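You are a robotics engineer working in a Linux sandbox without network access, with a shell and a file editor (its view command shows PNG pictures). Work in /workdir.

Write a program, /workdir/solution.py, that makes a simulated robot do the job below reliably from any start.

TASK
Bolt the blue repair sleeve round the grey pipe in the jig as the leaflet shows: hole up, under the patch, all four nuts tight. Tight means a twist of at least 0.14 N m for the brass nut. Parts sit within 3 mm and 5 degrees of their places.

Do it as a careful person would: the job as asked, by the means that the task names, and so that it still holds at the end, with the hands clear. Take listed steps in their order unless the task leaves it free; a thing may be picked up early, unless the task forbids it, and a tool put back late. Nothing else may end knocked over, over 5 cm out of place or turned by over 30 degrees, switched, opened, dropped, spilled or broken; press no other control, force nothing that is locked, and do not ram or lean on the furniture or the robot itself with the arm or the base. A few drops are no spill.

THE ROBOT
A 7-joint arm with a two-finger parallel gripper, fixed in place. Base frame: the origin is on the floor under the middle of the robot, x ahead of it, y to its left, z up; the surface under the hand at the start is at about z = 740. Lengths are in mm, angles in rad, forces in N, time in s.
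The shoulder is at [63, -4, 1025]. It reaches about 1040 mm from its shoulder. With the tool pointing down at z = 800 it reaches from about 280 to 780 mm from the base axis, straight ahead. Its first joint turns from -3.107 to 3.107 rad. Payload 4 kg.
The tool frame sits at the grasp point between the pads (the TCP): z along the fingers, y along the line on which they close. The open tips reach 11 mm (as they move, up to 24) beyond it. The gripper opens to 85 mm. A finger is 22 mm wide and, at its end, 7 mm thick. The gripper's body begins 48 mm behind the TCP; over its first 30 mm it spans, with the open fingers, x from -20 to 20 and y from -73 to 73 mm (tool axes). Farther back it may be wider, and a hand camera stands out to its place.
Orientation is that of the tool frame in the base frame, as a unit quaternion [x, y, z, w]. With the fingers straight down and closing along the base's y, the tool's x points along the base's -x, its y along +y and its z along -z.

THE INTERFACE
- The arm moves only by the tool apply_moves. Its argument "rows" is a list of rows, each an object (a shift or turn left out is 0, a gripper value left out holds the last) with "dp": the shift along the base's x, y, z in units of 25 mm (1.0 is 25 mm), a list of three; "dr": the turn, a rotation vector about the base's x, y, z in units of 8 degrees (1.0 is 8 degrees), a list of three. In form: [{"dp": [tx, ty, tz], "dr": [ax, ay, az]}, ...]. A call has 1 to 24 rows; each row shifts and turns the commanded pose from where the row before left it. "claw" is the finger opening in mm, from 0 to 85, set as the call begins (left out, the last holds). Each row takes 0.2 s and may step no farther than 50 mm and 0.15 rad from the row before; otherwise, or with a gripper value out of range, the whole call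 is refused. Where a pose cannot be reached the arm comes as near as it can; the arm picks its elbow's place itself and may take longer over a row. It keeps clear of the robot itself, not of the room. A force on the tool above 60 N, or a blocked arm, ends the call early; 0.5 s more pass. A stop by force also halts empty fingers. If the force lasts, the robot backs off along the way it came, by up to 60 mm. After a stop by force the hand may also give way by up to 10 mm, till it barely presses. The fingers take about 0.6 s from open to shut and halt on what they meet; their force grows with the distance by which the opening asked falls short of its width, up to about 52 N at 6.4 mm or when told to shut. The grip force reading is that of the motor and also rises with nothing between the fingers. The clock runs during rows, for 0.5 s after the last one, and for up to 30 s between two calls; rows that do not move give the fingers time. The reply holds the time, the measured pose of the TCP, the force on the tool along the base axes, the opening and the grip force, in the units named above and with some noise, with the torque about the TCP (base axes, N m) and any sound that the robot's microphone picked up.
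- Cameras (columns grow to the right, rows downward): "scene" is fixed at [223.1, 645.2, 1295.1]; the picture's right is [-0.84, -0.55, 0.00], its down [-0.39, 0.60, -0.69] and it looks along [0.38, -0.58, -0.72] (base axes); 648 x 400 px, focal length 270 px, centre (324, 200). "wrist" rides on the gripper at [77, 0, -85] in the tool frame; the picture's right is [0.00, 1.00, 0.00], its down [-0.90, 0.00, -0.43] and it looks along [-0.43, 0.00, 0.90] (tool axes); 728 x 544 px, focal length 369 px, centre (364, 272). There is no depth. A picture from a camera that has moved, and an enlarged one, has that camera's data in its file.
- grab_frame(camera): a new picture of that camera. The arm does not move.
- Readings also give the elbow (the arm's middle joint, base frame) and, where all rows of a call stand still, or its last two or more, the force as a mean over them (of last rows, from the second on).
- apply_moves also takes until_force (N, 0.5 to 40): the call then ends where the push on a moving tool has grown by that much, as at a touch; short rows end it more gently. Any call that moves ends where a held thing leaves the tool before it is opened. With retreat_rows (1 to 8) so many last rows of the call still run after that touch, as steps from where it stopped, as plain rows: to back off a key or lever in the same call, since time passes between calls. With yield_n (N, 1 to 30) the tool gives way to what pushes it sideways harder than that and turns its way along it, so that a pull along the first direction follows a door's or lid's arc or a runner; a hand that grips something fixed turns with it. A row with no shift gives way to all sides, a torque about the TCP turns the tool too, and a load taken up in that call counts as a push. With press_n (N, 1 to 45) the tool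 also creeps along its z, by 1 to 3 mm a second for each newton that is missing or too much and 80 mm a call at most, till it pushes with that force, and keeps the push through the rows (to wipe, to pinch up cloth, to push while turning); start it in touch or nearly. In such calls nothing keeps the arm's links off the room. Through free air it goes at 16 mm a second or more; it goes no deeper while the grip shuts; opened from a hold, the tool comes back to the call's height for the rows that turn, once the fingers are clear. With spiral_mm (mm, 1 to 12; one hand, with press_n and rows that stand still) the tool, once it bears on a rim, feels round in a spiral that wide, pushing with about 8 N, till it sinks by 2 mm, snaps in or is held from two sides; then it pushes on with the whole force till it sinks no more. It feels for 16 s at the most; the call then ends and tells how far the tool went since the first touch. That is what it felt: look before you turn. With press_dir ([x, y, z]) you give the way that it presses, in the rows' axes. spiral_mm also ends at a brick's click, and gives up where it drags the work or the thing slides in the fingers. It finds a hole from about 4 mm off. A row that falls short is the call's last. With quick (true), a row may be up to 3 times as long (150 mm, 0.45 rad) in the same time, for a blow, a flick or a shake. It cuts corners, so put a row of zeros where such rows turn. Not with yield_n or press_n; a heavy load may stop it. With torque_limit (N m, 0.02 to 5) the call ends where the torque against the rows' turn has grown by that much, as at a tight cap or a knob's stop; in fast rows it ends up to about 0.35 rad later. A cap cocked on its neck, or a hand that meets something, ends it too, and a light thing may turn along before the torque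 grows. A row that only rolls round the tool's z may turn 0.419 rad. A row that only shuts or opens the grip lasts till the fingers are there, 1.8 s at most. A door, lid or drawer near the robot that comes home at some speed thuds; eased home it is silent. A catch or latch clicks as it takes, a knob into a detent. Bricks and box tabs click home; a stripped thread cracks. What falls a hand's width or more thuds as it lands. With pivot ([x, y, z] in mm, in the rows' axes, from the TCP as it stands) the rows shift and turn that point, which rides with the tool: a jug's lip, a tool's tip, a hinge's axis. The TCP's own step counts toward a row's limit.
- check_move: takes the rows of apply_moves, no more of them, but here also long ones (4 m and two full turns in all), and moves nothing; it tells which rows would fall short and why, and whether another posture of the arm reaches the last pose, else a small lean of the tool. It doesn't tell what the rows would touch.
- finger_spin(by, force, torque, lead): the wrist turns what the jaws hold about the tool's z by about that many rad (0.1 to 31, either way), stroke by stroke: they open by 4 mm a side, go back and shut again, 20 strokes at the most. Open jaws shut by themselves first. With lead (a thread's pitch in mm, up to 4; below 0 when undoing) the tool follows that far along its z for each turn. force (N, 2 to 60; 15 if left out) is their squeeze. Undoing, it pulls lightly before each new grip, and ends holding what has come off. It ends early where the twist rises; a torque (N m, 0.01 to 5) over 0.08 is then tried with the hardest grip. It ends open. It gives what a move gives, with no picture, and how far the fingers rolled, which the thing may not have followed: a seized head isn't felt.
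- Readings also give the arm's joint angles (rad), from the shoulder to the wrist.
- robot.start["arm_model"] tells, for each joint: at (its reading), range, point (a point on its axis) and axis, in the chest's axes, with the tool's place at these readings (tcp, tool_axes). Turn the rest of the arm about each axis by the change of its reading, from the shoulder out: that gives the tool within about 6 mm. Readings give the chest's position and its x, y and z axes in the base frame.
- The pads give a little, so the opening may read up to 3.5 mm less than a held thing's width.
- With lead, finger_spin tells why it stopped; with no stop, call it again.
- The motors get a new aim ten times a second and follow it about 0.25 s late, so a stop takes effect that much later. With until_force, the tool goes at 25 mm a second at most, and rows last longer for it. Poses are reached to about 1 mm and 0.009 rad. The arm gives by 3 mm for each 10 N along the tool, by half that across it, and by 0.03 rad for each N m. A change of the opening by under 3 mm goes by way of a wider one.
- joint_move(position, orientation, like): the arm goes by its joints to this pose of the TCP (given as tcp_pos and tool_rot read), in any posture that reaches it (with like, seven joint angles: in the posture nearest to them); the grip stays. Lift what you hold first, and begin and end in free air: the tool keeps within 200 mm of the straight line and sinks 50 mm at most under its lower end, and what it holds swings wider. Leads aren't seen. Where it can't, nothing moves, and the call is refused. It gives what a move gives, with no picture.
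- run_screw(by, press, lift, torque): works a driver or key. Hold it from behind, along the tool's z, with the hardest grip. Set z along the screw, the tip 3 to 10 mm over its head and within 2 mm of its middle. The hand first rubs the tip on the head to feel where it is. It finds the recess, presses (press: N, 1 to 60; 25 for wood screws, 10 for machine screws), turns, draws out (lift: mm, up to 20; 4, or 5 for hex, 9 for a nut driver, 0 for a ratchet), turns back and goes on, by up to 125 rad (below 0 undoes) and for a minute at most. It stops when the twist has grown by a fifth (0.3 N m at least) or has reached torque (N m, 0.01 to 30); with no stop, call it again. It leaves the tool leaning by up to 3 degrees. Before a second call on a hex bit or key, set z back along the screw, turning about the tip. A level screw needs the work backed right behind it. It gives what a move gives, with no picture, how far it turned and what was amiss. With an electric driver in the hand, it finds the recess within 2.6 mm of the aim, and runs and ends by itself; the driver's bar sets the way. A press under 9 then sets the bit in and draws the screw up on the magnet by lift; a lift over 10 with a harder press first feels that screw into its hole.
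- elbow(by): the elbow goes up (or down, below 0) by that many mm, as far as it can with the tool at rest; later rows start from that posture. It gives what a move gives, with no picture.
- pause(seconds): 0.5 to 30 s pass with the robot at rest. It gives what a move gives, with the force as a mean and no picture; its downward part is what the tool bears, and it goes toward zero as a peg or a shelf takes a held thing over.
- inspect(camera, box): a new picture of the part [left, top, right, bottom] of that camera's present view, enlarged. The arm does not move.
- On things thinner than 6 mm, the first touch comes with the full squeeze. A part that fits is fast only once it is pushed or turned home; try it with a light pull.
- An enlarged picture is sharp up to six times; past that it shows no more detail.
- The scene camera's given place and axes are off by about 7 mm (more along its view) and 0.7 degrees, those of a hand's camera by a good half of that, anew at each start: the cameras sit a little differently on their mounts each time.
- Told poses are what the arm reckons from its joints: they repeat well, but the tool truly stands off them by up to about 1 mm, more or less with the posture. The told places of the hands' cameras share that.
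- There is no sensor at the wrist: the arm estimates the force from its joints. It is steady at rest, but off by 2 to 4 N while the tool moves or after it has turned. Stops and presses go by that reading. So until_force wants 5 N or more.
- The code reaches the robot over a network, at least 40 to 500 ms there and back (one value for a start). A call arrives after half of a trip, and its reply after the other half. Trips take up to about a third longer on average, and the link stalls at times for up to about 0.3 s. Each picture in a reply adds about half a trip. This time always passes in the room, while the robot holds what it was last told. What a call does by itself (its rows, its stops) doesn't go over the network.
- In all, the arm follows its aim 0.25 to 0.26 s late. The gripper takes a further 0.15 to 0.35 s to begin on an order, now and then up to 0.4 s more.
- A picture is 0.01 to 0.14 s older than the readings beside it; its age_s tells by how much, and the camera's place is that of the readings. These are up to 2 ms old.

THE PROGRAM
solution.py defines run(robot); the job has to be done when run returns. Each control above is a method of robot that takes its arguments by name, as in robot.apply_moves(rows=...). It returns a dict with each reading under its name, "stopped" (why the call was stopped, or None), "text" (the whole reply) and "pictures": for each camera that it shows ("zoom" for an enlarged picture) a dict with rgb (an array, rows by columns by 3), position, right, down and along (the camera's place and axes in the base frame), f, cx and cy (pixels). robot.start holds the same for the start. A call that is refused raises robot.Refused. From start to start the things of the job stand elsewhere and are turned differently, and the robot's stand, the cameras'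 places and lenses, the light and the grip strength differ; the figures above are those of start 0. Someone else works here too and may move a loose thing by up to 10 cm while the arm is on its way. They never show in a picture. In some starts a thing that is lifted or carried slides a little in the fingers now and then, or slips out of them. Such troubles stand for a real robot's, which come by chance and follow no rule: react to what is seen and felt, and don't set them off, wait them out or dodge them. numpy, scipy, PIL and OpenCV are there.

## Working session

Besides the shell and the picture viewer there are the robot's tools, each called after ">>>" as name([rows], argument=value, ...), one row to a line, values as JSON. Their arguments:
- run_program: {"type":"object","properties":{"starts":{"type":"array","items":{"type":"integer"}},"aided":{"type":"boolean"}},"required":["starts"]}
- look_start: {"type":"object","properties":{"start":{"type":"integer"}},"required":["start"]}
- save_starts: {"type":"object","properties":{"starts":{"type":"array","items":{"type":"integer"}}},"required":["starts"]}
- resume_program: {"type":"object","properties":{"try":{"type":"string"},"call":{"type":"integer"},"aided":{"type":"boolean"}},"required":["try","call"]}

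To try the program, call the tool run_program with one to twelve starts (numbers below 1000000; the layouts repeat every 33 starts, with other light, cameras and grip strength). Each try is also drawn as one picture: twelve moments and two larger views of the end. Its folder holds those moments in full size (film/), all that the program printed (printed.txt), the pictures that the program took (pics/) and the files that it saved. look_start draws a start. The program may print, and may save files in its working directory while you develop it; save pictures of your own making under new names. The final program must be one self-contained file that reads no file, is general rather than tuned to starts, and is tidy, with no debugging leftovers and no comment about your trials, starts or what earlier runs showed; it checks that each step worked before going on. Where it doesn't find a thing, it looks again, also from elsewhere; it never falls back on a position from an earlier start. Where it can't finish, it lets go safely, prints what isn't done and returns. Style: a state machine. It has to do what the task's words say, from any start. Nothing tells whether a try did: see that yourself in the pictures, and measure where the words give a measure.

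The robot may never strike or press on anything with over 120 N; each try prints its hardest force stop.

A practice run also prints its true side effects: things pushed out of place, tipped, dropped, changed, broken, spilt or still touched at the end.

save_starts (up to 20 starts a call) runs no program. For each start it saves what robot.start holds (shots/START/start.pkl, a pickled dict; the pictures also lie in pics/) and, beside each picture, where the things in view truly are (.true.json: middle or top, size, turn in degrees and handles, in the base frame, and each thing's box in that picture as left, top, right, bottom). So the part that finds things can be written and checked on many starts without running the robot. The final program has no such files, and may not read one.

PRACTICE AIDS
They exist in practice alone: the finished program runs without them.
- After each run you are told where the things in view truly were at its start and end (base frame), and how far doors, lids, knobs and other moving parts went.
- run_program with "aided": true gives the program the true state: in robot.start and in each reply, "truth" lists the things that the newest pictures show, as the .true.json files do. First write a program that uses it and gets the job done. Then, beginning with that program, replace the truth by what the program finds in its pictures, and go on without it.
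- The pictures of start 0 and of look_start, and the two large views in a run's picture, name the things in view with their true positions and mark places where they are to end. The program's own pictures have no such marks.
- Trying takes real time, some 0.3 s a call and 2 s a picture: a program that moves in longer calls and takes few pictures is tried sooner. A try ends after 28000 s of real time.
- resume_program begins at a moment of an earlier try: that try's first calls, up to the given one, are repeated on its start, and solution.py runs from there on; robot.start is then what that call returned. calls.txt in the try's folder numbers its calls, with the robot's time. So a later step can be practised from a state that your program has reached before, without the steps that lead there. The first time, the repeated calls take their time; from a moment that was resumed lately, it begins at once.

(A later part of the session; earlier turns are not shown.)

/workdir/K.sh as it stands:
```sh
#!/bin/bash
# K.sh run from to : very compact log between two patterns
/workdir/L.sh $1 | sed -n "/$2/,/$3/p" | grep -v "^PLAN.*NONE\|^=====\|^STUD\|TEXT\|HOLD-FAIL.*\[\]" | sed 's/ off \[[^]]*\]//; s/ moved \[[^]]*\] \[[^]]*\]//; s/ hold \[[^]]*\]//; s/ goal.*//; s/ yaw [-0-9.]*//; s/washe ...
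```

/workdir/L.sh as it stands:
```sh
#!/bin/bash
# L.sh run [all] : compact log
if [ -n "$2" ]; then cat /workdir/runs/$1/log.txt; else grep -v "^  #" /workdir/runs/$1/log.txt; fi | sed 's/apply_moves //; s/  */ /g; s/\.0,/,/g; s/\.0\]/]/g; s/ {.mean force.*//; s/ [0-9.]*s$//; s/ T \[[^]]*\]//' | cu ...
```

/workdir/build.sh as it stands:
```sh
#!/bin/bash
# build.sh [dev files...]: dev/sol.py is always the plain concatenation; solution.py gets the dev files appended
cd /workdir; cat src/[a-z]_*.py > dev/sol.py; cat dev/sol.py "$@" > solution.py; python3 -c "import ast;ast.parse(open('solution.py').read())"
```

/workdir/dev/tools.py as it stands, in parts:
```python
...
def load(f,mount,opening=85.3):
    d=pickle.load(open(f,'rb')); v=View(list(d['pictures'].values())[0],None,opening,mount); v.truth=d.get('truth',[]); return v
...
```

>>> run_program(starts=[59,92,125,158,62,54,55,58,61,63], aided=true)

```text
start 59: the program ran to its end; ended at 1489 s after 405 calls; force stops 0; side effects: none; picture: runs/021_start59/film.png
truly, at the start (base frame, mm): studded lower shell middle [540.0, 180.0, 766.0], turned -8.0 degrees; holed grey pipe middle [602.0, 430.0, 753.0], turned 91.0 degrees; rubber patch middle [633.0, 414.0, 748.0], turned -79.0 degrees; arched upper shell middle [677.0, 136.0, 750.0], turned -64.0 degrees; thick washer middle [568.0, 438.0, 767.0], turned -88.0 degrees; thick washer middle [570.0, 398.0, 767.0], turned -88.0 degrees; thick washer middle [571.0, 358.0, 767.0], turned -88.0 degrees; thick washer middle [572.0, 318.0, 767.0], turned -88.0 degrees; brass nut middle [528.0, 437.0, 771.0], turned -88.0 degrees; brass nut middle [530.0, 397.0, 771.0], turned -88.0 degrees; brass nut middle [531.0, 357.0,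 771.0], turned -88.0 degrees; brass nut middle [532.0, 317.0, 771.0], turned -88.0 degrees
truly, at the end (base frame, mm): studded lower shell middle [705.0, 330.0, 776.0], turned -90.0 degrees; holed grey pipe middle [705.0, 330.0, 772.0], turned -90.0 degrees; rubber patch middle [706.0, 330.0, 780.0], turned -90.0 degrees; arched upper shell middle [705.0, 330.0, 782.0], turned -89.0 degrees; thick washer middle [735.0, 347.0, 793.0], turned -115.0 degrees; thick washer middle [675.0, 313.0, 793.0], turned -101.0 degrees; thick washer middle [735.0, 314.0, 793.0], turned -116.0 degrees; thick washer middle [675.0, 347.0, 793.0], turned -90.0 degrees; brass nut middle [736.0, 347.0, 800.0], turned -53.0 degrees; brass nut middle [675.0, 313.0, 800.0], turned 49.0 degrees; brass nut middle [736.0, 313.0, 800.0], turned 7.0 degrees; brass nut middle [675.0, 347.0, 800.0], turned 67.0 degrees; tee socket wrench middle [799.0, 179.0, 808.0], turned -93.0 degrees; peg board middle [549.0, 377.0, 755.0], turned -88.0 degrees; wrench block middle [799.0, 179.0, 760.0], turned -93.0 degrees; pipe rest middle [710.0, 530.0, 752.0], turned 0.0 degrees
nuts: the nut 4 is not on its stud
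The sleeve is bolted on.

start 92: the program ran to its end; ended at 1425 s after 406 calls; force stops 0; side effects: none; picture: runs/021_start92/film.png
truly, at the start (base frame, mm): studded lower shell middle [540.0, 180.0, 766.0], turned -8.0 degrees; holed grey pipe middle [602.0, 430.0, 753.0], turned 91.0 degrees; rubber patch middle [633.0, 414.0, 748.0], turned -79.0 degrees; arched upper shell middle [677.0, 136.0, 750.0], turned -64.0 degrees; thick washer middle [568.0, 438.0, 767.0], turned -88.0 degrees; thick washer middle [570.0, 398.0, 767.0], turned -88.0 degrees; thick washer middle [571.0, 358.0, 767.0], turned -88.0 degrees; thick washer middle [572.0, 318.0, 767.0], turned -88.0 degrees; brass nut middle [530.0, 397.0, 771.0], turned -88.0 degrees; brass nut middle [531.0, 357.0, 771.0], turned -88.0 degrees; brass nut middle [532.0, 317.0, 771.0], turned -88.0 degrees
truly, at the end (base frame, mm): studded lower shell middle [705.0, 330.0, 776.0], turned -90.0 degrees; holed grey pipe middle [705.0, 329.0, 772.0], turned -90.0 degrees; arched upper shell middle [706.0, 330.0, 782.0], turned -90.0 degrees; thick washer middle [736.0, 347.0, 793.0], turned 39.0 degrees; thick washer middle [675.0, 313.0, 793.0], turned -90.0 degrees; thick washer middle [736.0, 313.0, 793.0], turned -119.0 degrees; thick washer middle [675.0, 347.0, 793.0], turned -96.0 degrees; brass nut middle [736.0, 347.0, 800.0], turned -54.0 degrees; brass nut middle [675.0, 313.0, 800.0], turned 49.0 degrees; brass nut middle [736.0, 313.0, 800.0], turned 53.0 degrees; brass nut middle [675.0, 347.0, 800.0], turned 67.0 degrees; tee socket wrench middle [799.0, 179.0, 808.0], turned -93.0 degrees; peg board middle [550.0, 377.0, 755.0], turned -88.0 degrees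; wrench block middle [799.0, 179.0, 760.0], turned -93.0 degrees; pipe rest middle [710.0, 530.0, 752.0], turned 0.0 degrees; sleeve leaflet middle [985.0, 337.0, 873.0], turned -101.0 degrees
nuts: the nut 4 binds above its washer
The sleeve is bolted on.

start 125: the program ran to its end; ended at 1479 s after 400 calls; force stops 0; side effects: none; picture: runs/021_start125/film.png
truly, at the start (base frame, mm): studded lower shell middle [540.0, 180.0, 766.0], turned -8.0 degrees; holed grey pipe middle [602.0, 430.0, 753.0], turned 91.0 degrees; rubber patch middle [633.0, 414.0, 748.0], turned -79.0 degrees; arched upper shell middle [677.0, 136.0, 750.0], turned -64.0 degrees; thick washer middle [568.0, 438.0, 767.0], turned -88.0 degrees; thick washer middle [570.0, 398.0, 767.0], turned -88.0 degrees; thick washer middle [571.0, 358.0, 767.0], turned -88.0 degrees; thick washer middle [572.0, 318.0, 767.0], turned -88.0 degrees; brass nut middle [528.0, 437.0, 771.0], turned -88.0 degrees; brass nut middle [530.0, 397.0, 771.0], turned -88.0 degrees; brass nut middle [531.0, 357.0, 771.0], turned -88.0 degrees; brass nut middle [532.0, 317.0, 771.0], turned -88.0 degrees; peg board middle [550.0, 377.0, 755.0], turned -88.0 degrees; purple drip tube middle [562.0, 614.0, 744.0]
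truly, at the end (base frame, mm): studded lower shell middle [705.0, 331.0, 776.0], turned -90.0 degrees; holed grey pipe middle [705.0, 329.0, 772.0], turned -90.0 degrees; rubber patch middle [705.0, 325.0, 780.0], turned -90.0 degrees; arched upper shell middle [706.0, 330.0, 782.0], turned -90.0 degrees; thick washer middle [675.0, 314.0, 793.0], turned -99.0 degrees; thick washer middle [735.0, 347.0, 793.0], turned -113.0 degrees; thick washer middle [675.0, 347.0, 793.0], turned -81.0 degrees; thick washer middle [735.0, 314.0, 793.0], turned -120.0 degrees; brass nut middle [674.0, 314.0, 800.0], turned 50.0 degrees; brass nut middle [735.0, 348.0, 800.0], turned -53.0 degrees; brass nut middle [674.0, 348.0, 800.0], turned 66.0 degrees; brass nut middle [735.0, 314.0, 800.0], turned 66.0 degrees; tee socket wrench middle [799.0, 179.0, 808.0], turned -93.0 degrees; peg board middle [550.0, 377.0, 755.0], turned -88.0 degrees; wrench block middle [799.0, 179.0, 760.0], turned -93.0 degrees; pipe rest middle [710.0, 530.0, 752.0], turned 0.0 degrees
nuts: the nut 3 is not on its stud
The sleeve is bolted on.

start 158: the program ran to its end; ended at 1518 s after 402 calls; force stops 0; side effects: none; picture: runs/021_start158/film.png
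truly, at the start (base frame, mm): studded lower shell middle [540.0, 180.0, 766.0], turned -8.0 degrees; holed grey pipe middle [602.0, 430.0, 753.0], turned 91.0 degrees; rubber patch middle [633.0, 414.0, 748.0], turned -79.0 degrees; arched upper shell middle [677.0, 136.0, 750.0], turned -64.0 degrees; thick washer middle [568.0, 438.0, 767.0], turned -88.0 degrees; thick washer middle [570.0, 398.0, 767.0], turned -88.0 degrees; thick washer middle [571.0, 358.0, 767.0], turned -88.0 degrees; thick washer middle [572.0, 318.0, 767.0], turned -88.0 degrees; brass nut middle [528.0, 437.0, 771.0], turned -88.0 degrees; brass nut middle [530.0, 397.0, 771.0], turned -88.0 degrees; brass nut middle [531.0, 357.0, 771.0], turned -88.0 degrees; brass nut middle [532.0, 317.0, 771.0], turned -88.0 degrees
truly, at the end (base frame, mm): studded lower shell middle [705.0, 330.0, 776.0], turned -90.0 degrees; holed grey pipe middle [705.0, 330.0, 772.0], turned -90.0 degrees; arched upper shell middle [706.0, 330.0, 782.0], turned -90.0 degrees; thick washer middle [735.0, 347.0, 793.0], turned 3.0 degrees; thick washer middle [675.0, 313.0, 793.0], turned -96.0 degrees; thick washer middle [735.0, 313.0, 793.0], turned -122.0 degrees; thick washer middle [675.0, 346.0, 793.0], turned -94.0 degrees; brass nut middle [736.0, 347.0, 800.0], turned -58.0 degrees; brass nut middle [675.0, 313.0, 800.0], turned 50.0 degrees; brass nut middle [736.0, 313.0, 800.0], turned 52.0 degrees; brass nut middle [675.0, 347.0, 800.0], turned 64.0 degrees; tee socket wrench middle [799.0, 179.0, 808.0], turned -93.0 degrees; peg board middle [550.0, 377.0, 755.0], turned -88.0 degrees; wrench block middle [799.0, 179.0, 760.0], turned -93.0 degrees; pipe rest middle [710.0, 530.0, 752.0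], turned 0.0 degrees; sleeve leaflet middle [985.0, 337.0, 873.0], turned -101.0 degrees
The sleeve is bolted on.

start 62: the program ran to its end; ended at 1285 s after 363 calls; force stops 0; side effects: none; picture: runs/021_start62/film.png
truly, at the start (base frame, mm): studded lower shell middle [545.0, 78.0, 766.0], turned -38.0 degrees; holed grey pipe middle [538.0, 490.0, 768.0], turned 103.0 degrees; rubber patch middle [523.0, 476.0, 748.0], turned 21.0 degrees; arched upper shell middle [660.0, 102.0, 750.0], turned 87.0 degrees; thick washer middle [602.0, 329.0, 767.0], turned -105.0 degrees; thick washer middle [581.0, 251.0, 767.0], turned -105.0 degrees; thick washer middle [571.0, 213.0, 767.0], turned -105.0 degrees; brass nut middle [532.0, 223.0, 771.0], turned -105.0 degrees; tee socket wrench middle [750.0, 97.0, 808.0], turned -92.0 degrees
truly, at the end (base frame, mm): studded lower shell middle [705.0, 280.0, 776.0], turned -90.0 degrees; holed grey pipe middle [705.0, 279.0, 772.0], turned -90.0 degrees; rubber patch middle [705.0, 278.0, 780.0], turned -90.0 degrees; arched upper shell middle [705.0, 280.0, 782.0], turned 90.0 degrees; thick washer middle [736.0, 297.0, 793.0], turned -109.0 degrees; thick washer middle [675.0, 263.0, 793.0], turned -106.0 degrees; thick washer middle [735.0, 263.0, 793.0], turned -36.0 degrees; thick washer middle [675.0, 297.0, 793.0], turned -111.0 degrees; brass nut middle [736.0, 297.0, 800.0], turned 81.0 degrees; brass nut middle [675.0, 263.0, 800.0], turned 35.0 degrees; brass nut middle [736.0, 263.0, 800.0], turned 51.0 degrees; brass nut middle [675.0, 297.0, 800.0], turned 51.0 degrees; tee socket wrench middle [750.0, 97.0, 808.0], turned -92.0 degrees; peg board middle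 [567.0, 276.0, 755.0], turned -105.0 degrees; wrench block middle [750.0, 97.0, 760.0], turned -92.0 degrees; pipe rest middle [710.0, 480.0, 752.0], turned 0.0 degrees
The sleeve is bolted on.

start 54: the program ran to its end; ended at 1429 s after 424 calls; force stops 0; side effects: none; picture: runs/021_start54/film.png
truly, at the start (base frame, mm): studded lower shell middle [434.0, 118.0, 766.0], turned -76.0 degrees; holed grey pipe middle [464.0, 547.0, 753.0], turned 179.0 degrees; rubber patch middle [501.0, 228.0, 748.0], turned 101.0 degrees; arched upper shell middle [609.0, 115.0, 750.0], turned -77.0 degrees; thick washer middle [522.0, 419.0, 767.0], turned -114.0 degrees; thick washer middle [506.0, 382.0, 767.0], turned -114.0 degrees; thick washer middle [489.0, 346.0, 767.0], turned -114.0 degrees; thick washer middle [473.0, 309.0, 767.0], turned -114.0 degrees; brass nut middle [485.0, 435.0, 771.0], turned -114.0 degrees; brass nut middle [469.0, 398.0, 771.0], turned -114.0 degrees; brass nut middle [453.0, 362.0, 771.0], turned -114.0 degrees; brass nut middle [437.0, 325.0, 771.0], turned -114.0 degrees; peg board middle [479.0, 372.0, 755.0], turned -114.0 degrees; purple drip tube middle [434.0, 597.0, 744.0]
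truly, at the end (base frame, mm): studded lower shell middle [605.0, 330.0, 776.0], turned -90.0 degrees; holed grey pipe middle [605.0, 328.0, 772.0], turned 90.0 degrees; arched upper shell middle [606.0, 329.0, 782.0], turned -90.0 degrees; thick washer middle [636.0, 346.0, 793.0], turned -118.0 degrees; thick washer middle [575.0, 312.0, 793.0], turned -102.0 degrees; thick washer middle [636.0, 313.0, 793.0], turned -129.0 degrees; thick washer middle [575.0, 346.0, 793.0], turned -112.0 degrees; brass nut middle [636.0, 347.0, 800.0], turned 20.0 degrees; brass nut middle [575.0, 313.0, 800.0], turned 32.0 degrees; brass nut middle [636.0, 313.0, 800.0], turned 22.0 degrees; brass nut middle [575.0, 347.0, 800.0], turned 37.0 degrees; tee socket wrench middle [697.0, 221.0, 808.0], turned -103.0 degrees; peg board middle [479.0, 372.0, 755.0], turned -114.0 degrees; wrench block middle [697.0, 221.0, 760.0], turned -102.0 degrees; pipe rest middle [582.0, 512.0, 752.0], turned 3.0 degrees; sleeve leaflet middle [873.0, 292.0, 873.0], turned -82.0 degrees
The sleeve is bolted on.

start 55: the program ran to its end; ended at 1273 s after 344 calls; force stops 0; side effects: none; picture: runs/021_start55/film.png
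truly, at the start (base frame, mm): studded lower shell middle [530.0, 231.0, 766.0], turned 24.0 degrees; holed grey pipe middle [591.0, 619.0, 753.0], turned -174.0 degrees; rubber patch middle [437.0, 520.0, 748.0], turned -8.0 degrees; arched upper shell middle [700.0, 424.0, 750.0], turned 97.0 degrees; thick washer middle [437.0, 402.0, 767.0], turned -93.0 degrees; thick washer middle [435.0, 362.0, 767.0], turned -93.0 degrees; thick washer middle [433.0, 322.0, 767.0], turned -93.0 degrees; thick washer middle [431.0, 282.0, 767.0], turned -93.0 degrees; brass nut middle [397.0, 404.0, 771.0], turned -93.0 degrees; brass nut middle [395.0, 364.0, 771.0], turned -93.0 degrees; brass nut middle [393.0, 324.0, 771.0], turned -93.0 degrees; brass nut middle [391.0, 284.0, 771.0], turned -93.0 degrees; peg board middle [414.0, 343.0, 755.0], turned -93.0 degrees; tee socket wrench middle [716.0, 195.0, 808.0], turned -97.0 degrees; wrench block middle [716.0, 195.0, 760.0], turned -97.0 degrees; pipe rest middle [610.0, 579.0, 752.0], turned 1.0 degrees
truly, at the end (base frame, mm): studded lower shell middle [605.0, 380.0, 776.0], turned 90.0 degrees; holed grey pipe middle [605.0, 379.0, 772.0], turned 90.0 degrees; rubber patch middle [605.0, 380.0, 780.0], turned -90.0 degrees; arched upper shell middle [605.0, 381.0, 782.0], turned 90.0 degrees; thick washer middle [635.0, 397.0, 793.0], turned -109.0 degrees; thick washer middle [575.0, 363.0, 793.0], turned -104.0 degrees; thick washer middle [635.0, 364.0, 793.0], turned -104.0 degrees; thick washer middle [575.0, 397.0, 793.0], turned -92.0 degrees; brass nut middle [636.0, 397.0, 800.0], turned 45.0 degrees; brass nut middle [574.0, 363.0, 800.0], turned 47.0 degrees; brass nut middle [635.0, 363.0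, 800.0], turned 49.0 degrees; brass nut middle [575.0, 397.0, 800.0], turned 61.0 degrees; tee socket wrench middle [716.0, 195.0, 808.0], turned -97.0 degrees; pipe rest middle [610.0, 579.0, 752.0], turned 1.0 degrees; peg board middle [414.0, 343.0, 755.0], turned -93.0 degrees; wrench block middle [716.0, 195.0, 760.0], turned -97.0 degrees
The sleeve is bolted on.

start 58: the program ran to its end; ended at 1376 s after 379 calls; force stops 0; side effects: none; picture: runs/021_start58/film.png
truly, at the start (base frame, mm): studded lower shell middle [492.0, -13.0, 766.0], turned -90.0 degrees; holed grey pipe middle [518.0, 477.0, 759.0], turned -73.0 degrees; rubber patch middle [482.0, 362.0, 748.0], turned -120.0 degrees; arched upper shell middle [638.0, -2.0, 750.0], turned -20.0 degrees; thick washer middle [508.0, 240.0, 767.0], turned -64.0 degrees; thick washer middle [526.0, 204.0, 767.0], turned -64.0 degrees; thick washer middle [543.0, 168.0, 767.0], turned -64.0 degrees; thick washer middle [561.0, 132.0, 767.0], turned -64.0 degrees; brass nut middle [472.0, 223.0, 771.0], turned -64.0 degrees; brass nut middle [490.0, 187.0, 771.0], turned -64.0 degrees; brass nut middle [507.0, 151.0, 771.0], turned -64.0 degrees; brass nut middle [525.0, 115.0, 771.0], turned -64.0 degrees; peg board middle [516.0, 178.0, 755.0], turned -64.0 degrees; tee socket wrench middle [744.0, -16.0, 808.0], turned -81.0 degrees; wrench block middle [744.0, -16.0, 760.0], turned -81.0 degrees
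truly, at the end (base frame, mm): studded lower shell middle [655.0, 180.0, 776.0], turned -90.0 degrees; holed grey pipe middle [655.0, 180.0, 772.0], turned -90.0 degrees; arched upper shell middle [656.0, 181.0, 782.0], turned -90.0 degrees; thick washer middle [685.0, 198.0, 793.0], turned -70.0 degrees; thick washer middle [625.0, 163.0, 793.0], turned -69.0 degrees; thick washer middle [686.0, 163.0, 793.0], turned -70.0 degrees; thick washer middle [625.0, 197.0, 793.0], turned -64.0 degrees; brass nut middle [686.0, 197.0, 800.0], turned 79.0 degrees; brass nut middle [625.0, 163.0, 800.0], turned 81.0 degrees; brass nut middle [686.0, 163.0, 800.0], turned 81.0 degrees; brass nut middle [625.0, 197.0, 800.0], turned 96.0 degrees; peg board middle [516.0, 178.0, 755.0], turned -64.0 degrees; tee socket wrench middle [744.0, -16.0, 808.0], turned -81.0 degrees; pipe rest middle [660.0, 380.0, 752.0], turned 0.0 degrees; wrench block middle [744.0, -16.0, 760.0], turned -81.0 degrees; sleeve leaflet middle [931.0, 136.0, 873.0], turned -84.0 degrees
The sleeve is bolted on.

start 61: the program ran to its end; ended at 1289 s after 355 calls; force stops 0; side effects: none; picture: runs/021_start61/film.png
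truly, at the start (base frame, mm): studded lower shell middle [364.0, 16.0, 766.0], turned -76.0 degrees; holed grey pipe middle [435.0, 498.0, 759.0], turned -91.0 degrees; rubber patch middle [472.0, 305.0, 748.0], turned -133.0 degrees; arched upper shell middle [477.0, 3.0, 750.0], turned 55.0 degrees; thick washer middle [421.0, 221.0, 767.0], turned -95.0 degrees; thick washer middle [418.0, 181.0, 767.0], turned -95.0 degrees; thick washer middle [415.0, 141.0, 767.0], turned -95.0 degrees; thick washer middle [412.0, 101.0, 767.0], turned -95.0 degrees; brass nut middle [381.0, 224.0, 771.0], turned -95.0 degrees; brass nut middle [378.0, 184.0, 771.0], turned -95.0 degrees; brass nut middle [375.0, 144.0, 771.0], turned -95.0 degrees; brass nut middle [372.0, 104.0, 771.0], turned -95.0 degrees; tee socket wrench middle [595.0, 51.0, 808.0], turned -61.0 degrees; peg board middle [396.0, 162.0, 755.0], turned -95.0 degrees; wrench block middle [595.0, 51.0, 760.0], turned -61.0 degrees; pipe rest middle [560.0, 430.0, 752.0], turned 0.0 degrees
truly, at the end (base frame, mm): studded lower shell middle [555.0, 230.0, 776.0], turned -90.0 degrees; holed grey pipe middle [555.0, 230.0, 772.0], turned -90.0 degrees; arched upper shell middle [556.0, 230.0, 782.0], turned 90.0 degrees; thick washer middle [585.0, 247.0, 793.0], turned -99.0 degrees; thick washer middle [525.0, 213.0, 793.0], turned -92.0 degrees; thick washer middle [586.0, 213.0, 793.0], turned -90.0 degrees; thick washer middle [525.0, 247.0, 793.0], turned -80.0 degrees; brass nut middle [586.0, 247.0, 800.0], turned 48.0 degrees; brass nut middle [525.0, 213.0, 800.0], turned 48.0 degrees; brass nut middle [586.0, 213.0, 800.0], turned 66.0 degrees; brass nut middle [525.0, 247.0, 800.0],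 turned 67.0 degrees; tee socket wrench middle [595.0, 51.0, 808.0], turned -61.0 degrees; peg board middle [396.0, 162.0, 755.0], turned -94.0 degrees; pipe rest middle [560.0, 430.0, 752.0], turned 0.0 degrees; wrench block middle [595.0, 51.0, 760.0], turned -61.0 degrees; sleeve leaflet middle [839.0, 232.0, 873.0], turned -95.0 degrees
The sleeve is bolted on.

start 63: the program ran to its end; ended at 1471 s after 386 calls; force stops 0; side effects: none; picture: runs/021_start63/film.png
truly, at the start (base frame, mm): studded lower shell middle [474.0, 125.0, 766.0], turned 176.0 degrees; holed grey pipe middle [455.0, 456.0, 753.0], turned 144.0 degrees; rubber patch middle [770.0, 399.0, 748.0], turned 154.0 degrees; arched upper shell middle [570.0, 127.0, 750.0], turned -165.0 degrees; thick washer middle [520.0, 364.0, 767.0], turned -104.0 degrees; thick washer middle [510.0, 325.0, 767.0], turned -104.0 degrees; thick washer middle [500.0, 286.0, 767.0], turned -104.0 degrees; thick washer middle [491.0, 247.0, 767.0], turned -104.0 degrees; brass nut middle [481.0, 373.0, 771.0], turned -104.0 degrees; brass nut middle [471.0, 335.0, 771.0], turned -104.0 degrees; brass nut middle [462.0, 296.0, 771.0], turned -104.0 degrees; brass nut middle [452.0, 257.0, 771.0], turned -104.0 degrees; peg board middle [486.0, 310.0, 755.0], turned -104.0 degrees; purple drip tube middle [480.0, 559.0, 744.0]
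truly, at the end (base frame, mm): studded lower shell middle [655.0, 280.0, 776.0], turned -90.0 degrees; holed grey pipe middle [655.0, 279.0, 772.0], turned 90.0 degrees; arched upper shell middle [655.0, 280.0, 782.0], turned -90.0 degrees; thick washer middle [624.0, 264.0, 793.0], turned -121.0 degrees; thick washer middle [685.0, 298.0, 793.0], turned -113.0 degrees; thick washer middle [625.0, 297.0, 793.0], turned -107.0 degrees; thick washer middle [685.0, 264.0, 793.0], turned -109.0 degrees; brass nut middle [624.0, 263.0, 800.0], turned 34.0 degrees; brass nut middle [685.0, 297.0, 800.0], turned 34.0 degrees; brass nut middle [624.0, 297.0, 800.0], turned 51.0 degrees; brass nut middle [685.0, 263.0, 800.0], turned 35.0 degrees; tee socket wrench middle [742.0, 81.0, 808.0], turned -103.0 degrees; peg board middle [486.0, 310.0, 755.0], turned -104.0 degrees; pipe rest middle [638.0, 496.0, 752.0], turned 8.0 degrees; wrench block middle [742.0, 81.0, 760.0], turned -103.0 degrees; sleeve leaflet middle [944.0, 328.0, 873.0], turned -95.0 degrees
The sleeve is bolted on.
```

```bash
cd /workdir && ./build.sh; cat dev/tools.py | head -40; cat > dev/t_patch.py <<'E'
import pickle,glob,sys,numpy as np
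for d in sorted(sum((glob.glob(f'/workdir/runs/{a}*') for a in sys.argv[1:]),[])):
    try: calls=pickle.load(open(d+'/calls.pkl','rb'))
    except Exception as e: print(d,e); continue
    if isinstance(calls,dict): calls=calls['calls']
    last={}
    for c in calls:
        for t in (c[2].get('truth') or []): last[t['name']]=t
    lo=np.array(last['studded lower shell']['centre']); J=np.array([round((lo[0]-5)/50)*50+5,round((lo[1]-30)/50)*50+30])
    print(d.split('/')[-1],*[f"{n.split()[-1]} {(np.array(last[n]['centre'][:2])-J).astype(int)} t{last[n]['tilt']}" for n in ('studded lower shell','holed grey pipe','rubber patch','arched upper shell')])
E
timeout 500 python3 dev/t_patch.py 021 019 018 015 012
```

```text
import sys,pickle,glob,time,json
sys.path.insert(0,'/workdir/dev')
from sol import *
np.set_printoptions(precision=2,suppress=True,linewidth=160)
NAMES={'studded lower shell':'lower shell','arched upper shell':'upper shell','rubber patch':'patch','holed grey pipe':'pipe','peg board':'peg board','pipe rest':'pipe rest','wrench block':'wrench','sleeve leaflet':'leaflet'}
def load(f,mount,opening=85.3):
    d=pickle.load(open(f,'rb')); v=View(list(d['pictures'].values())[0],None,opening,mount); v.truth=d.get('truth',[]); return v
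def draw(v,items,others=(),label=None,col=(255,0,0)):
    im=np.ascontiguousarray(np.clip(v.rgb,0,255).astype(np.uint8))
    for sh,T in items:
        if T is None: continue
        for p in visible_edges(v,sh,inverse(v.camera)@T,others)[1]:
            cv2.circle(im,tuple(np.round(p*16).astype(int).tolist()),10,col,-1,cv2.LINE_AA,4)
    if label: cv2.putText(im,label,(4,16),0,.55,(255,0,255),2)
    return im
def sheet(ims,cols,out,sc=1):
    ims=[cv2.resize(i,(int(728*sc),int(544*sc)),interpolation=cv2.INTER_AREA) for i in ims]
    while len(ims)%cols: ims.append(ims[0]*0)
    cv2.imwrite(out,np.vstack([np.hstack(ims[i:i+cols]) for i in range(0,len(ims),cols)])[...,::-1])
import os
from PIL import Image
class Run:
    """recorded run: views by my call index"""
    def __init__(s,d):
        s.d=d if d.startswith('/') else '/workdir/runs/'+d
        s.start,s.calls=pickle.load(open(s.d+'/calls.pkl','rb'))[:2]; s.mount=Mount()
        fs=sorted([f for f in glob.glob(s.d+'/pics/*.png') if not os.path.basename(f).startswith('000_')],key=lambda f:int(os.path.basename(f).split('_')[0]))
        s.idx=[i+1 for i,c in enumerate(s.calls) if c[2].get('pictures')]
        s.files=dict(zip(s.idx,fs[-len(s.idx):]))
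        if os.path.exists(s.d+'/state.pkl'):
            s.state=pickle.load(open(s.d+'/state.pkl','rb')); s.mount.pose=s.state['mount']; s.mount.told=s.state.get('told',NOMINAL_MOUNT); s.mount.cast=s.state['cast'] if 'cast' in s.state else s.mount.cast
    def view(s,n):
        c=s.calls[n-1][2]; p=dict(list(c['pictures'].values())[0]); p['rgb']=np.array(Image.open(s.files[n]).convert('RGB'))
        w=[x[2]['gripper_width'] for x in s.calls[:n] if 'gripper_width' in x[2]][-1]
        r=[x[2] for x in s.calls[:n] if 'tcp_pos' in x[2]][-1]; v=View(p,pose(Rotation.from_quat(r['tool_rot']).as_matrix(),r['tcp_pos']),float(np.clip(w,0,86)),s.mount); v.truth=c.get('truth',[]); v.n=n; return v
SHAPES['stud']=STUDTraceback (most recent call last):
  File "/workdir/dev/t_patch.py", line 8, in <module>
    for t in (c[2].get('truth') or []): last[t['name']]=t
              ~^^^
KeyError: 2
```

```bash
cd /workdir && sed -i "s/    if isinstance(calls,dict).*/    calls=calls[1]/" dev/t_patch.py && timeout 500 python3 dev/t_patch.py 021 019 018 015 012 | sed 's/start//; s/  */ /g'; ./K.sh 021_start125 "PLAN patch" "PLAN washer" | head -40
```

```text
012_101 shell [0 1] t0 pipe [0 0] t0 patch [0 0] t3 shell [0 0] t0
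012_102 shell [0 1] t0 pipe [ 0 -1] t2 patch [0 1] t2 shell [-1 0] t0
012_107 shell [0 0] t0 pipe [0 0] t2 patch [ 1 -1] t4 shell [ 1 -1] t0
012_108 shell [0 0] t0 pipe [ 0 -1] t0 patch [-1 1] t3 shell [-1 1] t0
012_109 shell [0 0] t0 pipe [ 0 -1] t1 patch [ 1 -2] t3 shell [0 0] t0
012_111 shell [0 0] t0 pipe [ 0 -1] t1 patch [0 1] t3 shell [0 1] t0
012_113 shell [0 0] t0 pipe [0 1] t0 patch [-1 3] t3 shell [0 1] t0
012_116 shell [0 0] t0 pipe [ 0 -1] t0 patch [0 1] t3 shell [0 0] t0
012_117 shell [0 0] t0 pipe [0 0] t1 patch [0 0] t3 shell [0 0] t0
012_99 shell [0 0] t0 pipe [ 0 -1] t0 patch [ 1 -1] t3 shell [1 1] t0
015_198 shell [ 4 19] t104 pipe [-89 328] t118 patch [-97 209] t0 shell [ 80 -79] t0
015_200 shell [0 1] t0 pipe [0 1] t112 patch [ 0 -1] t1 shell [1 1] t0
015_201 shell [-1 0] t0 pipe [-1 -1] t22 patch [ 0 -1] t1 shell [0 0] t0
015_203 shell [0 0] t0 pipe [0 0] t38 patch [ 7 13] t19 shell [87 53] t0
015_205 shell [0 0] t0 pipe [ 0 -1] t22 patch [-33 39] t38 shell [ -4 -223] t0
015_206 shell [0 0] t0 pipe [0 1] t22 patch [0 0] t1 shell [1 1] t0
015_208 shell [0 0] t0 pipe [ 0 -1] t76 patch [ 5 36] t171 shell [ -60 -175] t0
015_211 shell [0 0] t0 pipe [0 0] t38 patch [0 0] t1 shell [0 1] t0
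015_216 shell [0 0] t0 pipe [0 0] t142 patch [0 0] t1 shell [0 0] t0
015_218 shell [0 0] t0 pipe [0 1] t83 patch [0 1] t1 shell [1 0] t0
018_264 shell [0 0] t0 pipe [0 2] t128 patch [0 2] t0 shell [1 1] t0
018_265 shell [-1 16] t0 pipe [-36 77] t47 patch [-52 66] t132 shell [-535 483] t0
018_267 shell [0 0] t0 pipe [ 0 -1] t52 patch [ 0 -1] t0 shell [0 0] t0
018_269 shell [0 0] t0 pipe [0 0] t53 patch [0 0] t2 shell [0 0] t0
018_272 shell [0 0] t0 pipe [0 0] t8 patch [0 0] t1 shell [0 0] t0
018_273 shell [0 1] t0 pipe [ 0 -2] t22 patch [ 0 -1] t1 shell [0 0] t0
018_275 shell [0 1] t0 pipe [0 0] t15 patch [-15 14] t106 shell [ -16 -189] t0
018_277 shell [0 0] t0 pipe [0 2] t98 patch [0 1] t0 shell [0 1] t0
018_281 shell [0 1] t0 pipe [ 0 -1] t128 patch [0 1] t1 shell [0 1] t0
018_284 shell [0 1] t0 pipe [0 1] t22 patch [0 1] t0 shell [0 1] t0
019_298 shell [0 0] t0 pipe [0 0] t0 patch [0 0] t3 shell [0 1] t0
019_299 shell [0 1] t0 pipe [ 0 -1] t2 patch [0 0] t1 shell [0 1] t0
019_300 shell [0 0] t0 pipe [ 0 -2] t2 patch [ 1 -1] t3 shell [0 1] t0
019_301 shell [-1 0] t0 pipe [0 0] t1 patch [0 2] t3 shell [0 1] t0
019_303 shell [0 0] t0 pipe [ 0 -1] t1 patch [ 0 -1] t3 shell [0 0] t0
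019_304 shell [1 0] t0 pipe [ 0 -2] t1 patch [1 0] t4 shell [0 0] t0
019_306 shell [0 0] t0 pipe [0 0] t1 patch [0 2] t3 shell [0 0] t0
019_307 shell [0 0] t0 pipe [0 0] t1 patch [0 1] t3 shell [0 0] t0
019_309 shell [0 0] t0 pipe [ 0 -1] t1 patch [-1 0] t3 shell [-1 0] t0
019_311 shell [0 0] t0 pipe [0 1] t0 patch [0 0] t3 shell [1 1] t0
021_125 shell [0 1] t0 pipe [ 0 -1] t0 patch [ 0 -5] t3 shell [1 0] t0
021_158 shell [0 0] t0 pipe [0 0] t0 patch [0 0] t3 shell [1 0] t0
021_54 shell [0 0] t0 pipe [ 0 -2] t0 patch [0 0] t3 shell [ 1 -1] t0
021_55 shell [0 0] t0 pipe [ 0 -1] t0 patch [0 0] t3 shell [0 1] t0
021_58 shell [0 0] t0 pipe [0 0] t0 patch [1 1] t3 shell [1 1] t0
021_59 shell [0 0] t0 pipe [0 0] t0 patch [1 0] t3 shell [0 0] t0
021_61 shell [0 0] t0 pipe [0 0] t6 patch [0 1] t1 shell [1 0] t0
021_62 shell [0 0] t0 pipe [ 0 -1] t2 patch [ 0 -2] t3 shell [0 0] t0
021_63 shell [0 0] t0 pipe [ 0 -1] t1 patch [0 0] t3 shell [0 0] t0
021_92 shell [0 0] t0 pipe [ 0 -1] t1 patch [1 1] t3 shell [1 0] t0
PLAN patch 0.1s z [ 0. -0.03 -1. ] w 56 op 64 cost 4
CONFIRM patch + 0.68 [632 413 739] t0.0 T [633, 414, 748] -79 t0 d=1.0 #133
PLAN patch 0.1s z [ 0. -0.03 -1. ] w 56 op 64 cost 4
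HOLD patch [0.77 0.77] [632 412 755] t0.2 T [634, 413, 764] -79 t0 d=1.2 #138
HOLD patch [0.81 0.81] [705 329 820] t0.8 T [707, 330, 829] -90 t1 d=1.2 #140
HOLD patch [0.75 0.73] [705 329 775] t0.2 T [706, 330, 784] -90 t0 d=1.0 #143
CONFIRM patch + 0.65 [703 329 772] t0.1 T [706, 330, 780] -90 t3 d=2.3 #146
CONFIRM lower shell + 0.67 [704 329 750] t0.1 T [705, 330, 776] -90 t0 d=0.8 #147
PLAN upper shell 0.0s z [ 0.03 -0. -1. ] w 76 op 84 cost 4
CONFIRM upper shell + 0.67 [676 136 740] t0.0 T [677, 136, 750] -64 t0 d=0.8 #149
PLAN upper shell 0.0s z [ 0.03 -0. -1. ] w 76 op 84 cost 4
HOLD upper shell [0.66 0.65] [676 136 756] t0.1 T [677, 137, 766] -64 t0 d=0.8 #154
HOLD upper shell [0.7 0.7] [705 330 823] t1.0 T [706, 330, 834] -89 t1 d=0.4 #156
HOLD upper shell [0.58 0.58] [705 330 772] t0.1 T [706, 330, 783] -90 t0 d=0.7 #159
CONFIRM upper shell + 0.61 [705 330 772] t0.4 T [706, 330, 782] -90 t0 d=0.9 #162
PLAN w1 1.6s z [-0. -0.1 -0.99] w 18 op 26 cost 12
```

```bash
cd /workdir && cat > dev/t_patch2.py <<'E'
import pickle,glob,sys,numpy as np,re
for d in sorted(sum((glob.glob(f'/workdir/runs/{a}') for a in sys.argv[1:]),[])):
    calls=pickle.load(open(d+'/calls.pkl','rb'))[1]; last={}; prev=None; out=[]; ev=''; on=False
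    for i,c in enumerate(calls):
        if c[0]=='finger_spin': ev+='S' if c[1]['torque']<.1 else 'T'; ev+='!'*('twist' in (c[2]['stopped'] or '') and c[1]['torque']<.1)
        tr={t['name']:t for t in (c[2].get('truth') or [])}; last.update(tr)
        if 'rubber patch' not in tr or last['rubber patch']['centre'][2] not in(780,781): continue
        lo=np.array(last['studded lower shell']['centre']); J=np.array([round((lo[0]-5)/50)*50+5,round((lo[1]-30)/50)*50+30])
        st=(int(last['rubber patch']['centre'][1]-J[1]),last['holed grey pipe']['tilt'])
        if st!=prev: out.append(f'{ev}#{i+1}:{st[0]},r{st[1]}'); ev=''; prev=st
    print(d.split('/')[-1].replace('start',''),*out,ev)
E
timeout 500 python3 dev/t_patch2.py '021*' '019*' '012*'; grep -n "SEAM" runs/021_*/log.txt runs/019_*/log.txt| cut -c6-120
```

```text
012_101 #230:0,r1 #320:0,r2 S#529:1,r7 S#532:0,r8 S!#550:0,r7 S#551:1,r8 S#554:-1,r7 S!#557:-1,r8 #571:-1,r7 SSS!#579:-1,r8 T#586:0,r8 TT#612:0,r0 
012_102 #159:1,r1 #257:2,r3 S#259:1,r7 SS!#265:1,r8 #280:1,r6 S#282:1,r7 S#285:2,r7 S!#288:1,r7 S#304:1,r8 SS!SSS!#333:0,r7 TT#347:0,r8 T#354:0,r7 T#361:1,r8 #372:0,r8 #373:1,r1 #374:0,r1 #375:1,r2 
012_107 #128:0,r2 #182:0,r5 #216:0,r6 S#264:-1,r7 S#267:-1,r8 S!#270:0,r7 #284:0,r8 S#286:-1,r8 S#289:0,r7 S!#292:0,r8 #306:0,r7 SSS!#314:1,r7 S#330:1,r8 S#333:1,r7 S!#336:1,r8 TTT#357:1,r7 T#364:1,r8 #375:1,r7 #376:-1,r1 #377:0,r1 #378:-1,r2 
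012_108 #183:-1,r1 #278:-1,r2 S#310:0,r7 SS!#316:0,r8 #359:-1,r7 S#361:-1,r8 S#364:0,r7 S!#381:1,r8 S#383:1,r7 S#386:0,r7 S!#389:1,r8 SS#408:1,r7 S!#411:0,r7 T#418:1,r8 TTT#439:1,r7 #450:1,r8 #451:1,r0 
012_109 #294:0,r1 #306:-1,r3 #357:-1,r4 #445:-1,r5 S#447:-1,r8 SS!#467:-1,r7 SS#472:-2,r8 S!#475:-1,r7 #489:-2,r7 S#491:-1,r8 SS!S#513:-2,r7 S#516:-2,r8 S!T#526:-1,r8 TTT#547:-2,r8 #559:-2,r1 
012_111 #116:0,r1 #195:0,r2 #197:1,r2 #240:2,r3 S#242:2,r7 SS!#248:2,r8 SS#296:1,r7 S!#299:2,r8 #350:1,r7 SSS!#369:1,r8 #479:2,r8 SSS!#487:1,r8 T#494:1,r7 T#501:1,r8 TT#528:1,r0 #530:1,r1 
012_113 #231:2,r2 #377:2,r3 #432:2,r5 S#441:2,r7 SS!S#471:2,r8 S#474:2,r7 S!#1085:2,r8 S#1087:3,r8 S#1090:2,r8 S!T#1100:2,r7 T#1107:2,r8 T#1127:3,r0 
012_116 #201:0,r2 #217:0,r3 #295:0,r6 S#297:1,r8 S#300:0,r7 S!S#319:0,r8 S#322:0,r7 S!#325:0,r8 #339:0,r7 SS#344:1,r7 S!#361:1,r8 S#363:0,r8 S#366:1,r8 S!TTTT#397:1,r7 #409:1,r0 
012_117 #142:0,r2 #257:0,r3 #406:0,r4 S#408:0,r8 S#411:0,r7 S!#414:0,r8 SSS!#497:1,r8 S#513:0,r8 S#516:1,r7 S!TT#533:1,r8 T#540:1,r7 #553:0,r1 
012_99 #208:0,r2 S#304:0,r7 S#307:0,r8 S!SS#329:-1,r8 S!#332:0,r8 SS#351:-1,r8 S!#354:0,r8 #368:0,r7 S#370:-1,r8 S#373:-1,r7 S!#376:-1,r8 T#383:0,r8 TTT#416:-1,r0 #417:-1,r1 #418:-1,r0 
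019_298 #162:0,r0 S#260:0,r8 SS!#266:0,r7 #280:0,r8 S#282:0,r7 S#285:0,r8 S!#288:1,r7 S#304:1,r8 S#307:0,r7 S!#324:1,r7 S#326:0,r7 SS!#332:0,r8 TTTT#371:0,r7 #372:0,r0 
019_299 #234:1,r0 #249:1,r2 #251:1,r3 #329:2,r7 S#331:1,r8 S#334:1,r7 S!#337:1,r8 S#353:1,r7 SS!#359:0,r7 SSS!#381:0,r8 SS#400:0,r7 S!T#410:0,r8 TTT#444:0,r0 #445:0,r1 #446:0,r2 
019_300 #185:0,r1 #186:0,r6 #201:0,r7 #231:0,r8 #247:0,r7 #309:0,r8 SS#314:0,r7 S!#317:0,r8 SSS!#346:-1,r7 #360:-1,r8 S#362:0,r8 SS!#383:0,r7 #385:0,r8 S!S!#405:0,r7 S!S!#443:-1,r7 S!#456:0,r8 S!#469:-1,r8 S#482:0,r7 #484:0,r8 S#495:1,r7 S!#508:0,r8 S#521:1,r7 S!#535:2,r8 TTTT#563:3,r8 #575:-1,r2 
019_301 #121:1,r1 S#217:1,r6 S#220:1,r8 S!#223:2,r8 #237:1,r7 SS#242:1,r8 S!#259:0,r8 S#261:1,r7 S#264:0,r8 S!#267:1,r7 S#283:1,r8 S#286:1,r7 S!TTTT#317:1,r8 #329:1,r7 #330:2,r1 
019_303 #124:0,r2 S#221:0,r7 SS!#227:0,r8 #241:0,r7 S#243:1,r7 S#246:0,r8 S!#249:0,r7 S#265:0,r8 S#268:0,r7 S!S#287:0,r8 S#290:0,r7 S!TTT#314:0,r8 T#332:0,r7 #333:-1,r1 #334:-1,r0 #335:-1,r1 
019_304 #122:0,r1 #169:0,r2 #185:0,r3 #217:1,r1 S#219:0,r8 SS!#239:0,r7 S#241:-1,r7 S#244:-1,r8 S!#247:0,r8 #261:0,r7 #262:1,r7 #263:0,r7 S#270:1,r9 S#283:2,r8 S!#286:1,r8 #302:1,r7 SS#312:1,r8 S!T#322:1,r7 T#329:2,r8 T#336:1,r7 T#355:0,r1 
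019_306 #130:0,r2 #144:0,r3 #160:0,r4 #224:1,r5 S#226:-1,r8 S#229:0,r7 S!#232:0,r8 S#248:1,r8 SS!S#270:1,r7 S#273:1,r8 S!#276:2,r7 #290:1,r7 S#292:1,r8 S#295:1,r7 S!TTT#319:2,r8 T#326:1,r8 #338:2,r0 #339:2,r1 
019_307 #209:1,r1 #287:1,r2 S#305:2,r7 S#308:1,r8 S!#311:2,r8 S#327:2,r7 S#330:2,r8 S!SS#352:1,r8 S!#355:1,r7 #369:1,r8 S#371:2,r7 SS!#377:1,r8 T#384:2,r8 T#391:2,r7 T#398:2,r8 T#417:0,r1 #418:1,r1 
019_309 #116:0,r0 #195:0,r1 S#213:0,r7 S#216:1,r7 S!#219:0,r7 S#235:0,r8 SS!SS#260:-1,r7 S!#263:-1,r8 SS#282:0,r8 S!#285:-1,r7 T#292:0,r7 T#299:-1,r8 T#306:0,r8 T#313:0,r7 #324:0,r8 #325:1,r0 #326:0,r0 #327:0,r1 
019_311 #119:0,r0 #136:0,r1 #202:0,r0 #216:0,r2 S#218:-1,r7 S#221:-2,r8 S!#238:-2,r7 SSS!#246:-2,r8 #260:-2,r7 S#262:-3,r7 SS!#268:-2,r8 SS#287:-2,r7 S!T#297:-2,r8 TTT#331:0,r1 #333:0,r0 
021_125 #144:0,r2 #174:0,r4 #190:0,r5 #238:0,r6 S#240:0,r8 SS#246:-1,r8 S#249:-2,r8 S!#252:-2,r7 SS#271:-3,r8 S!#288:-3,r7 SS#300:-4,r8 SS#316:-5,r7 S!#319:-5,r8 S#335:-6,r7 SS!#341:-5,r8 T#348:-6,r7 TTT#371:-6,r8 #382:-5,r7 #383:-4,r0 #385:-5,r0 
021_158 #148:0,r1 #242:0,r0 S#244:0,r7 S#247:0,r8 S!#264:0,r7 SS#269:0,r8 SS#275:-1,r8 S!SSS!#315:-2,r8 SS#327:-2,r7 S#330:-1,r8 S#333:-2,r8 S#336:-1,r7 S!#339:-2,r7 TT#359:-2,r8 TT#373:-2,r7 #385:-1,r0 #386:0,r0 
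021_54 #194:1,r0 #210:0,r0 S#292:0,r8 S#295:1,r8 S!#312:1,r7 S#314:1,r8 SS!S#336:1,r7 SS!#342:1,r8 #356:1,r7 SS#361:2,r8 S!TT#378:1,r8 T#385:2,r8 T#392:1,r8 #405:0,r0 
021_55 #119:0,r1 S#215:0,r7 S#218:0,r8 S!#235:0,r7 SS#240:-1,r7 S!#243:-1,r8 S#259:0,r7 S#262:-1,r7 S!#279:-1,r8 SS#284:-1,r7 S!T#294:-2,r8 T#301:-1,r8 T#308:-1,r7 T#315:-1,r8 #326:-1,r7 #327:1,r0 #328:0,r0 
021_58 #152:1,r1 #167:1,r2 #169:1,r1 #199:1,r2 #247:1,r7 S#249:2,r8 S#252:1,r7 S!#255:2,r7 #269:2,r8 S#271:1,r7 S#274:2,r8 S!#277:1,r8 S#293:1,r7 S#296:2,r8 S!SSS!TTT#342:2,r7 T#349:2,r8 #362:1,r0 
021_59 #150:1,r0 #164:1,r1 #244:1,r3 S#246:1,r8 SS!#252:1,r7 S#268:0,r8 SSSS!#280:0,r7 #294:-1,r8 S#296:0,r7 SS!#302:0,r8 #317:0,r7 #319:0,r8 S#326:0,r7 S#329:1,r7 S#332:0,r8 S#335:0,r7 #337:0,r8 S!#348:1,r8 TT#362:0,r8 T#369:0,r7 T#388:0,r0 
021_61 #121:0,r0 #139:0,r1 #203:0,r2 #219:0,r3 S#221:0,r7 S#224:-1,r8 S!#227:0,r8 #241:-1,r8 S#243:0,r8 S#246:-1,r8 S!#249:0,r8 S#265:-1,r7 S#268:0,r8 S!#285:0,r7 SS#290:0,r8 S!TTTT#333:0,r11 #334:1,r4 #336:1,r6 
021_62 #122:0,r0 #153:0,r1 #169:-1,r0 #232:-1,r1 S#234:-2,r8 S#237:-1,r8 S!#254:-1,r7 #255:-1,r8 S#256:-2,r8 S#259:-1,r8 S!#262:-2,r8 SS#281:-3,r8 S!#284:-2,r8 S#300:-1,r8 S#303:-2,r8 S!#306:-3,r8 T#313:-2,r8 TT#327:-2,r7 T#334:-3,r8 #346:-1,r1 #348:-2,r2 
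021_63 #143:-51,r1 #160:0,r1 S#257:0,r8 SS!#263:0,r7 #277:0,r4 S#279:1,r8 S#282:0,r7 S!#285:0,r8 #299:1,r8 SS#304:1,r7 S!#307:0,r8 S#323:0,r7 S#326:0,r8 S!#329:0,r7 TT#343:1,r8 T#350:0,r8 T#368:1,r8 #369:0,r0 #371:0,r1 
021_92 #148:1,r0 #194:1,r1 #228:1,r2 #242:1,r7 SSS!#250:1,r8 S#266:1,r7 SS#272:0,r8 SS!#278:-1,r7 S#294:0,r8 S#297:-1,r7 S!#315:0,r7 SS#327:-1,r8 S!S#343:0,r8 S#346:0,r7 S!#349:-1,r7 TT#363:0,r7 T#370:0,r8 T#388:0,r9 #389:1,r0 #391:1,r1 
021_start125/log.txt:604:SEAM -7.0 truth [705.0, 329.0, 772.0] -89 tilt 8 d=41.0 #377
021_start125/log.txt:624:SEAM 0.0 truth [705.0, 329.0, 772.0] -90 tilt 0 d=40.4 #391
021_start158/log.txt:598:SEAM 7.5 truth [705.0, 328.0, 772.0] -90 tilt 7 d=40.1 #379
021_start158/log.txt:618:SEAM 0.0 truth [705.0, 330.0, 772.0] -90 tilt 0 d=40.6 #393
021_start54/log.txt:639:SEAM 7.0 truth [605.0, 330.0, 772.0] 90 tilt 8 d=39.3 #399
021_start54/log.txt:659:SEAM -0.5 truth [605.0, 328.0, 772.0] 90 tilt 0 d=39.2 #413
021_start55/log.txt:498:SEAM 7.5 truth [605.0, 379.0, 772.0] 90 tilt 8 d=42.1 #321
021_start55/log.txt:518:SEAM 0.0 truth [605.0, 379.0, 772.0] 90 tilt 0 d=41.5 #335
021_start58/log.txt:561:SEAM -7.5 truth [655.0, 181.0, 772.0] -90 tilt 8 d=40.9 #356
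021_start58/log.txt:581:SEAM -0.5 truth [655.0, 180.0, 772.0] -90 tilt 0 d=40.6 #370
021_start59/log.txt:607:SEAM -7.5 truth [705.0, 329.0, 772.0] -90 tilt 7 d=38.0 #382
021_start59/log.txt:627:SEAM -0.5 truth [705.0, 330.0, 772.0] -90 tilt 0 d=39.1 #396
021_start61/log.txt:505:SEAM -7.0 truth [555.0, 229.0, 772.0] -90 tilt 8 d=40.5 #328
021_start61/log.txt:525:SEAM -6.0 truth [555.0, 230.0, 772.0] -90 tilt 6 d=40.2 #342
021_start62/log.txt:526:SEAM 6.5 truth [705.0, 279.0, 772.0] -90 tilt 8 d=40.9 #340
021_start62/log.txt:546:SEAM 2.5 truth [705.0, 279.0, 772.0] -90 tilt 2 d=40.7 #354
021_start63/log.txt:570:SEAM -7.5 truth [655.0, 279.0, 772.0] 90 tilt 8 d=38.7 #363
021_start63/log.txt:590:SEAM -0.5 truth [655.0, 279.0, 772.0] 90 tilt 1 d=39.3 #377
021_start92/log.txt:610:SEAM -8.5 truth [705.0, 328.0, 772.0] -90 tilt 8 d=41.6 #383
021_start92/log.txt:630:SEAM -1.0 truth [705.0, 329.0, 772.0] -90 tilt 1 d=41.8 #397
019_start298/log.txt:563:SEAM -7.5 truth [555.0, 230.0, 772.0] 90 tilt 8 d=39.8 #366
019_start298/log.txt:583:SEAM 0.0 truth [555.0, 230.0, 772.0] 90 tilt 0 d=40.3 #380
019_start299/log.txt:717:SEAM 7.5 truth [655.0, 229.0, 772.0] -90 tilt 8 d=40.2 #438
019_start299/log.txt:737:SEAM 3.0 truth [655.0, 229.0, 772.0] -90 tilt 2 d=39.7 #452
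019_start300/log.txt:944:SEAM -6.0 truth [705.0, 282.0, 772.0] 90 tilt 8 d=39.0 #569
019_start300/log.txt:964:SEAM -2.5 truth [705.0, 278.0, 772.0] 90 tilt 2 d=38.5 #583
019_start301/log.txt:501:SEAM -8.5 truth [655.0, 279.0, 772.0] -90 tilt 8 d=40.0 #324
019_start301/log.txt:521:SEAM 1.5 truth [655.0, 280.0, 772.0] -90 tilt 1 d=39.9 #338
019_start303/log.txt:507:SEAM 7.5 truth [655.0, 280.0, 772.0] -90 tilt 8 d=39.3 #327
019_start303/log.txt:527:SEAM -0.5 truth [655.0, 279.0, 772.0] -90 tilt 1 d=39.0 #341
019_start304/log.txt:542:SEAM -8.5 truth [655.0, 380.0, 772.0] -90 tilt 7 d=40.5 #349
019_start304/log.txt:562:SEAM 1.5 truth [655.0, 378.0, 772.0] -90 tilt 1 d=40.2 #363
019_start306/log.txt:509:SEAM 7.0 truth [555.0, 329.0, 772.0] -90 tilt 8 d=38.3 #332
019_start306/log.txt:529:SEAM 0.5 truth [555.0, 330.0, 772.0] -90 tilt 1 d=38.3 #346
019_start307/log.txt:656:SEAM 7.0 truth [605.0, 381.0, 772.0] -90 tilt 8 d=40.7 #411
019_start307/log.txt:676:SEAM 0.0 truth [605.0, 380.0, 772.0] -90 tilt 1 d=40.9 #425
019_start309/log.txt:496:SEAM 8.0 truth [655.0, 329.0, 772.0] 90 tilt 7 d=39.5 #319
019_start309/log.txt:516:SEAM 0.5 truth [655.0, 329.0, 772.0] 90 tilt 1 d=38.8 #333
019_start311/log.txt:502:SEAM 8.5 truth [655.0, 278.0, 772.0] 90 tilt 8 d=40.5 #325
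019_start311/log.txt:522:SEAM 0.5 truth [655.0, 281.0, 772.0] 90 tilt 0 d=40.4 #339
```

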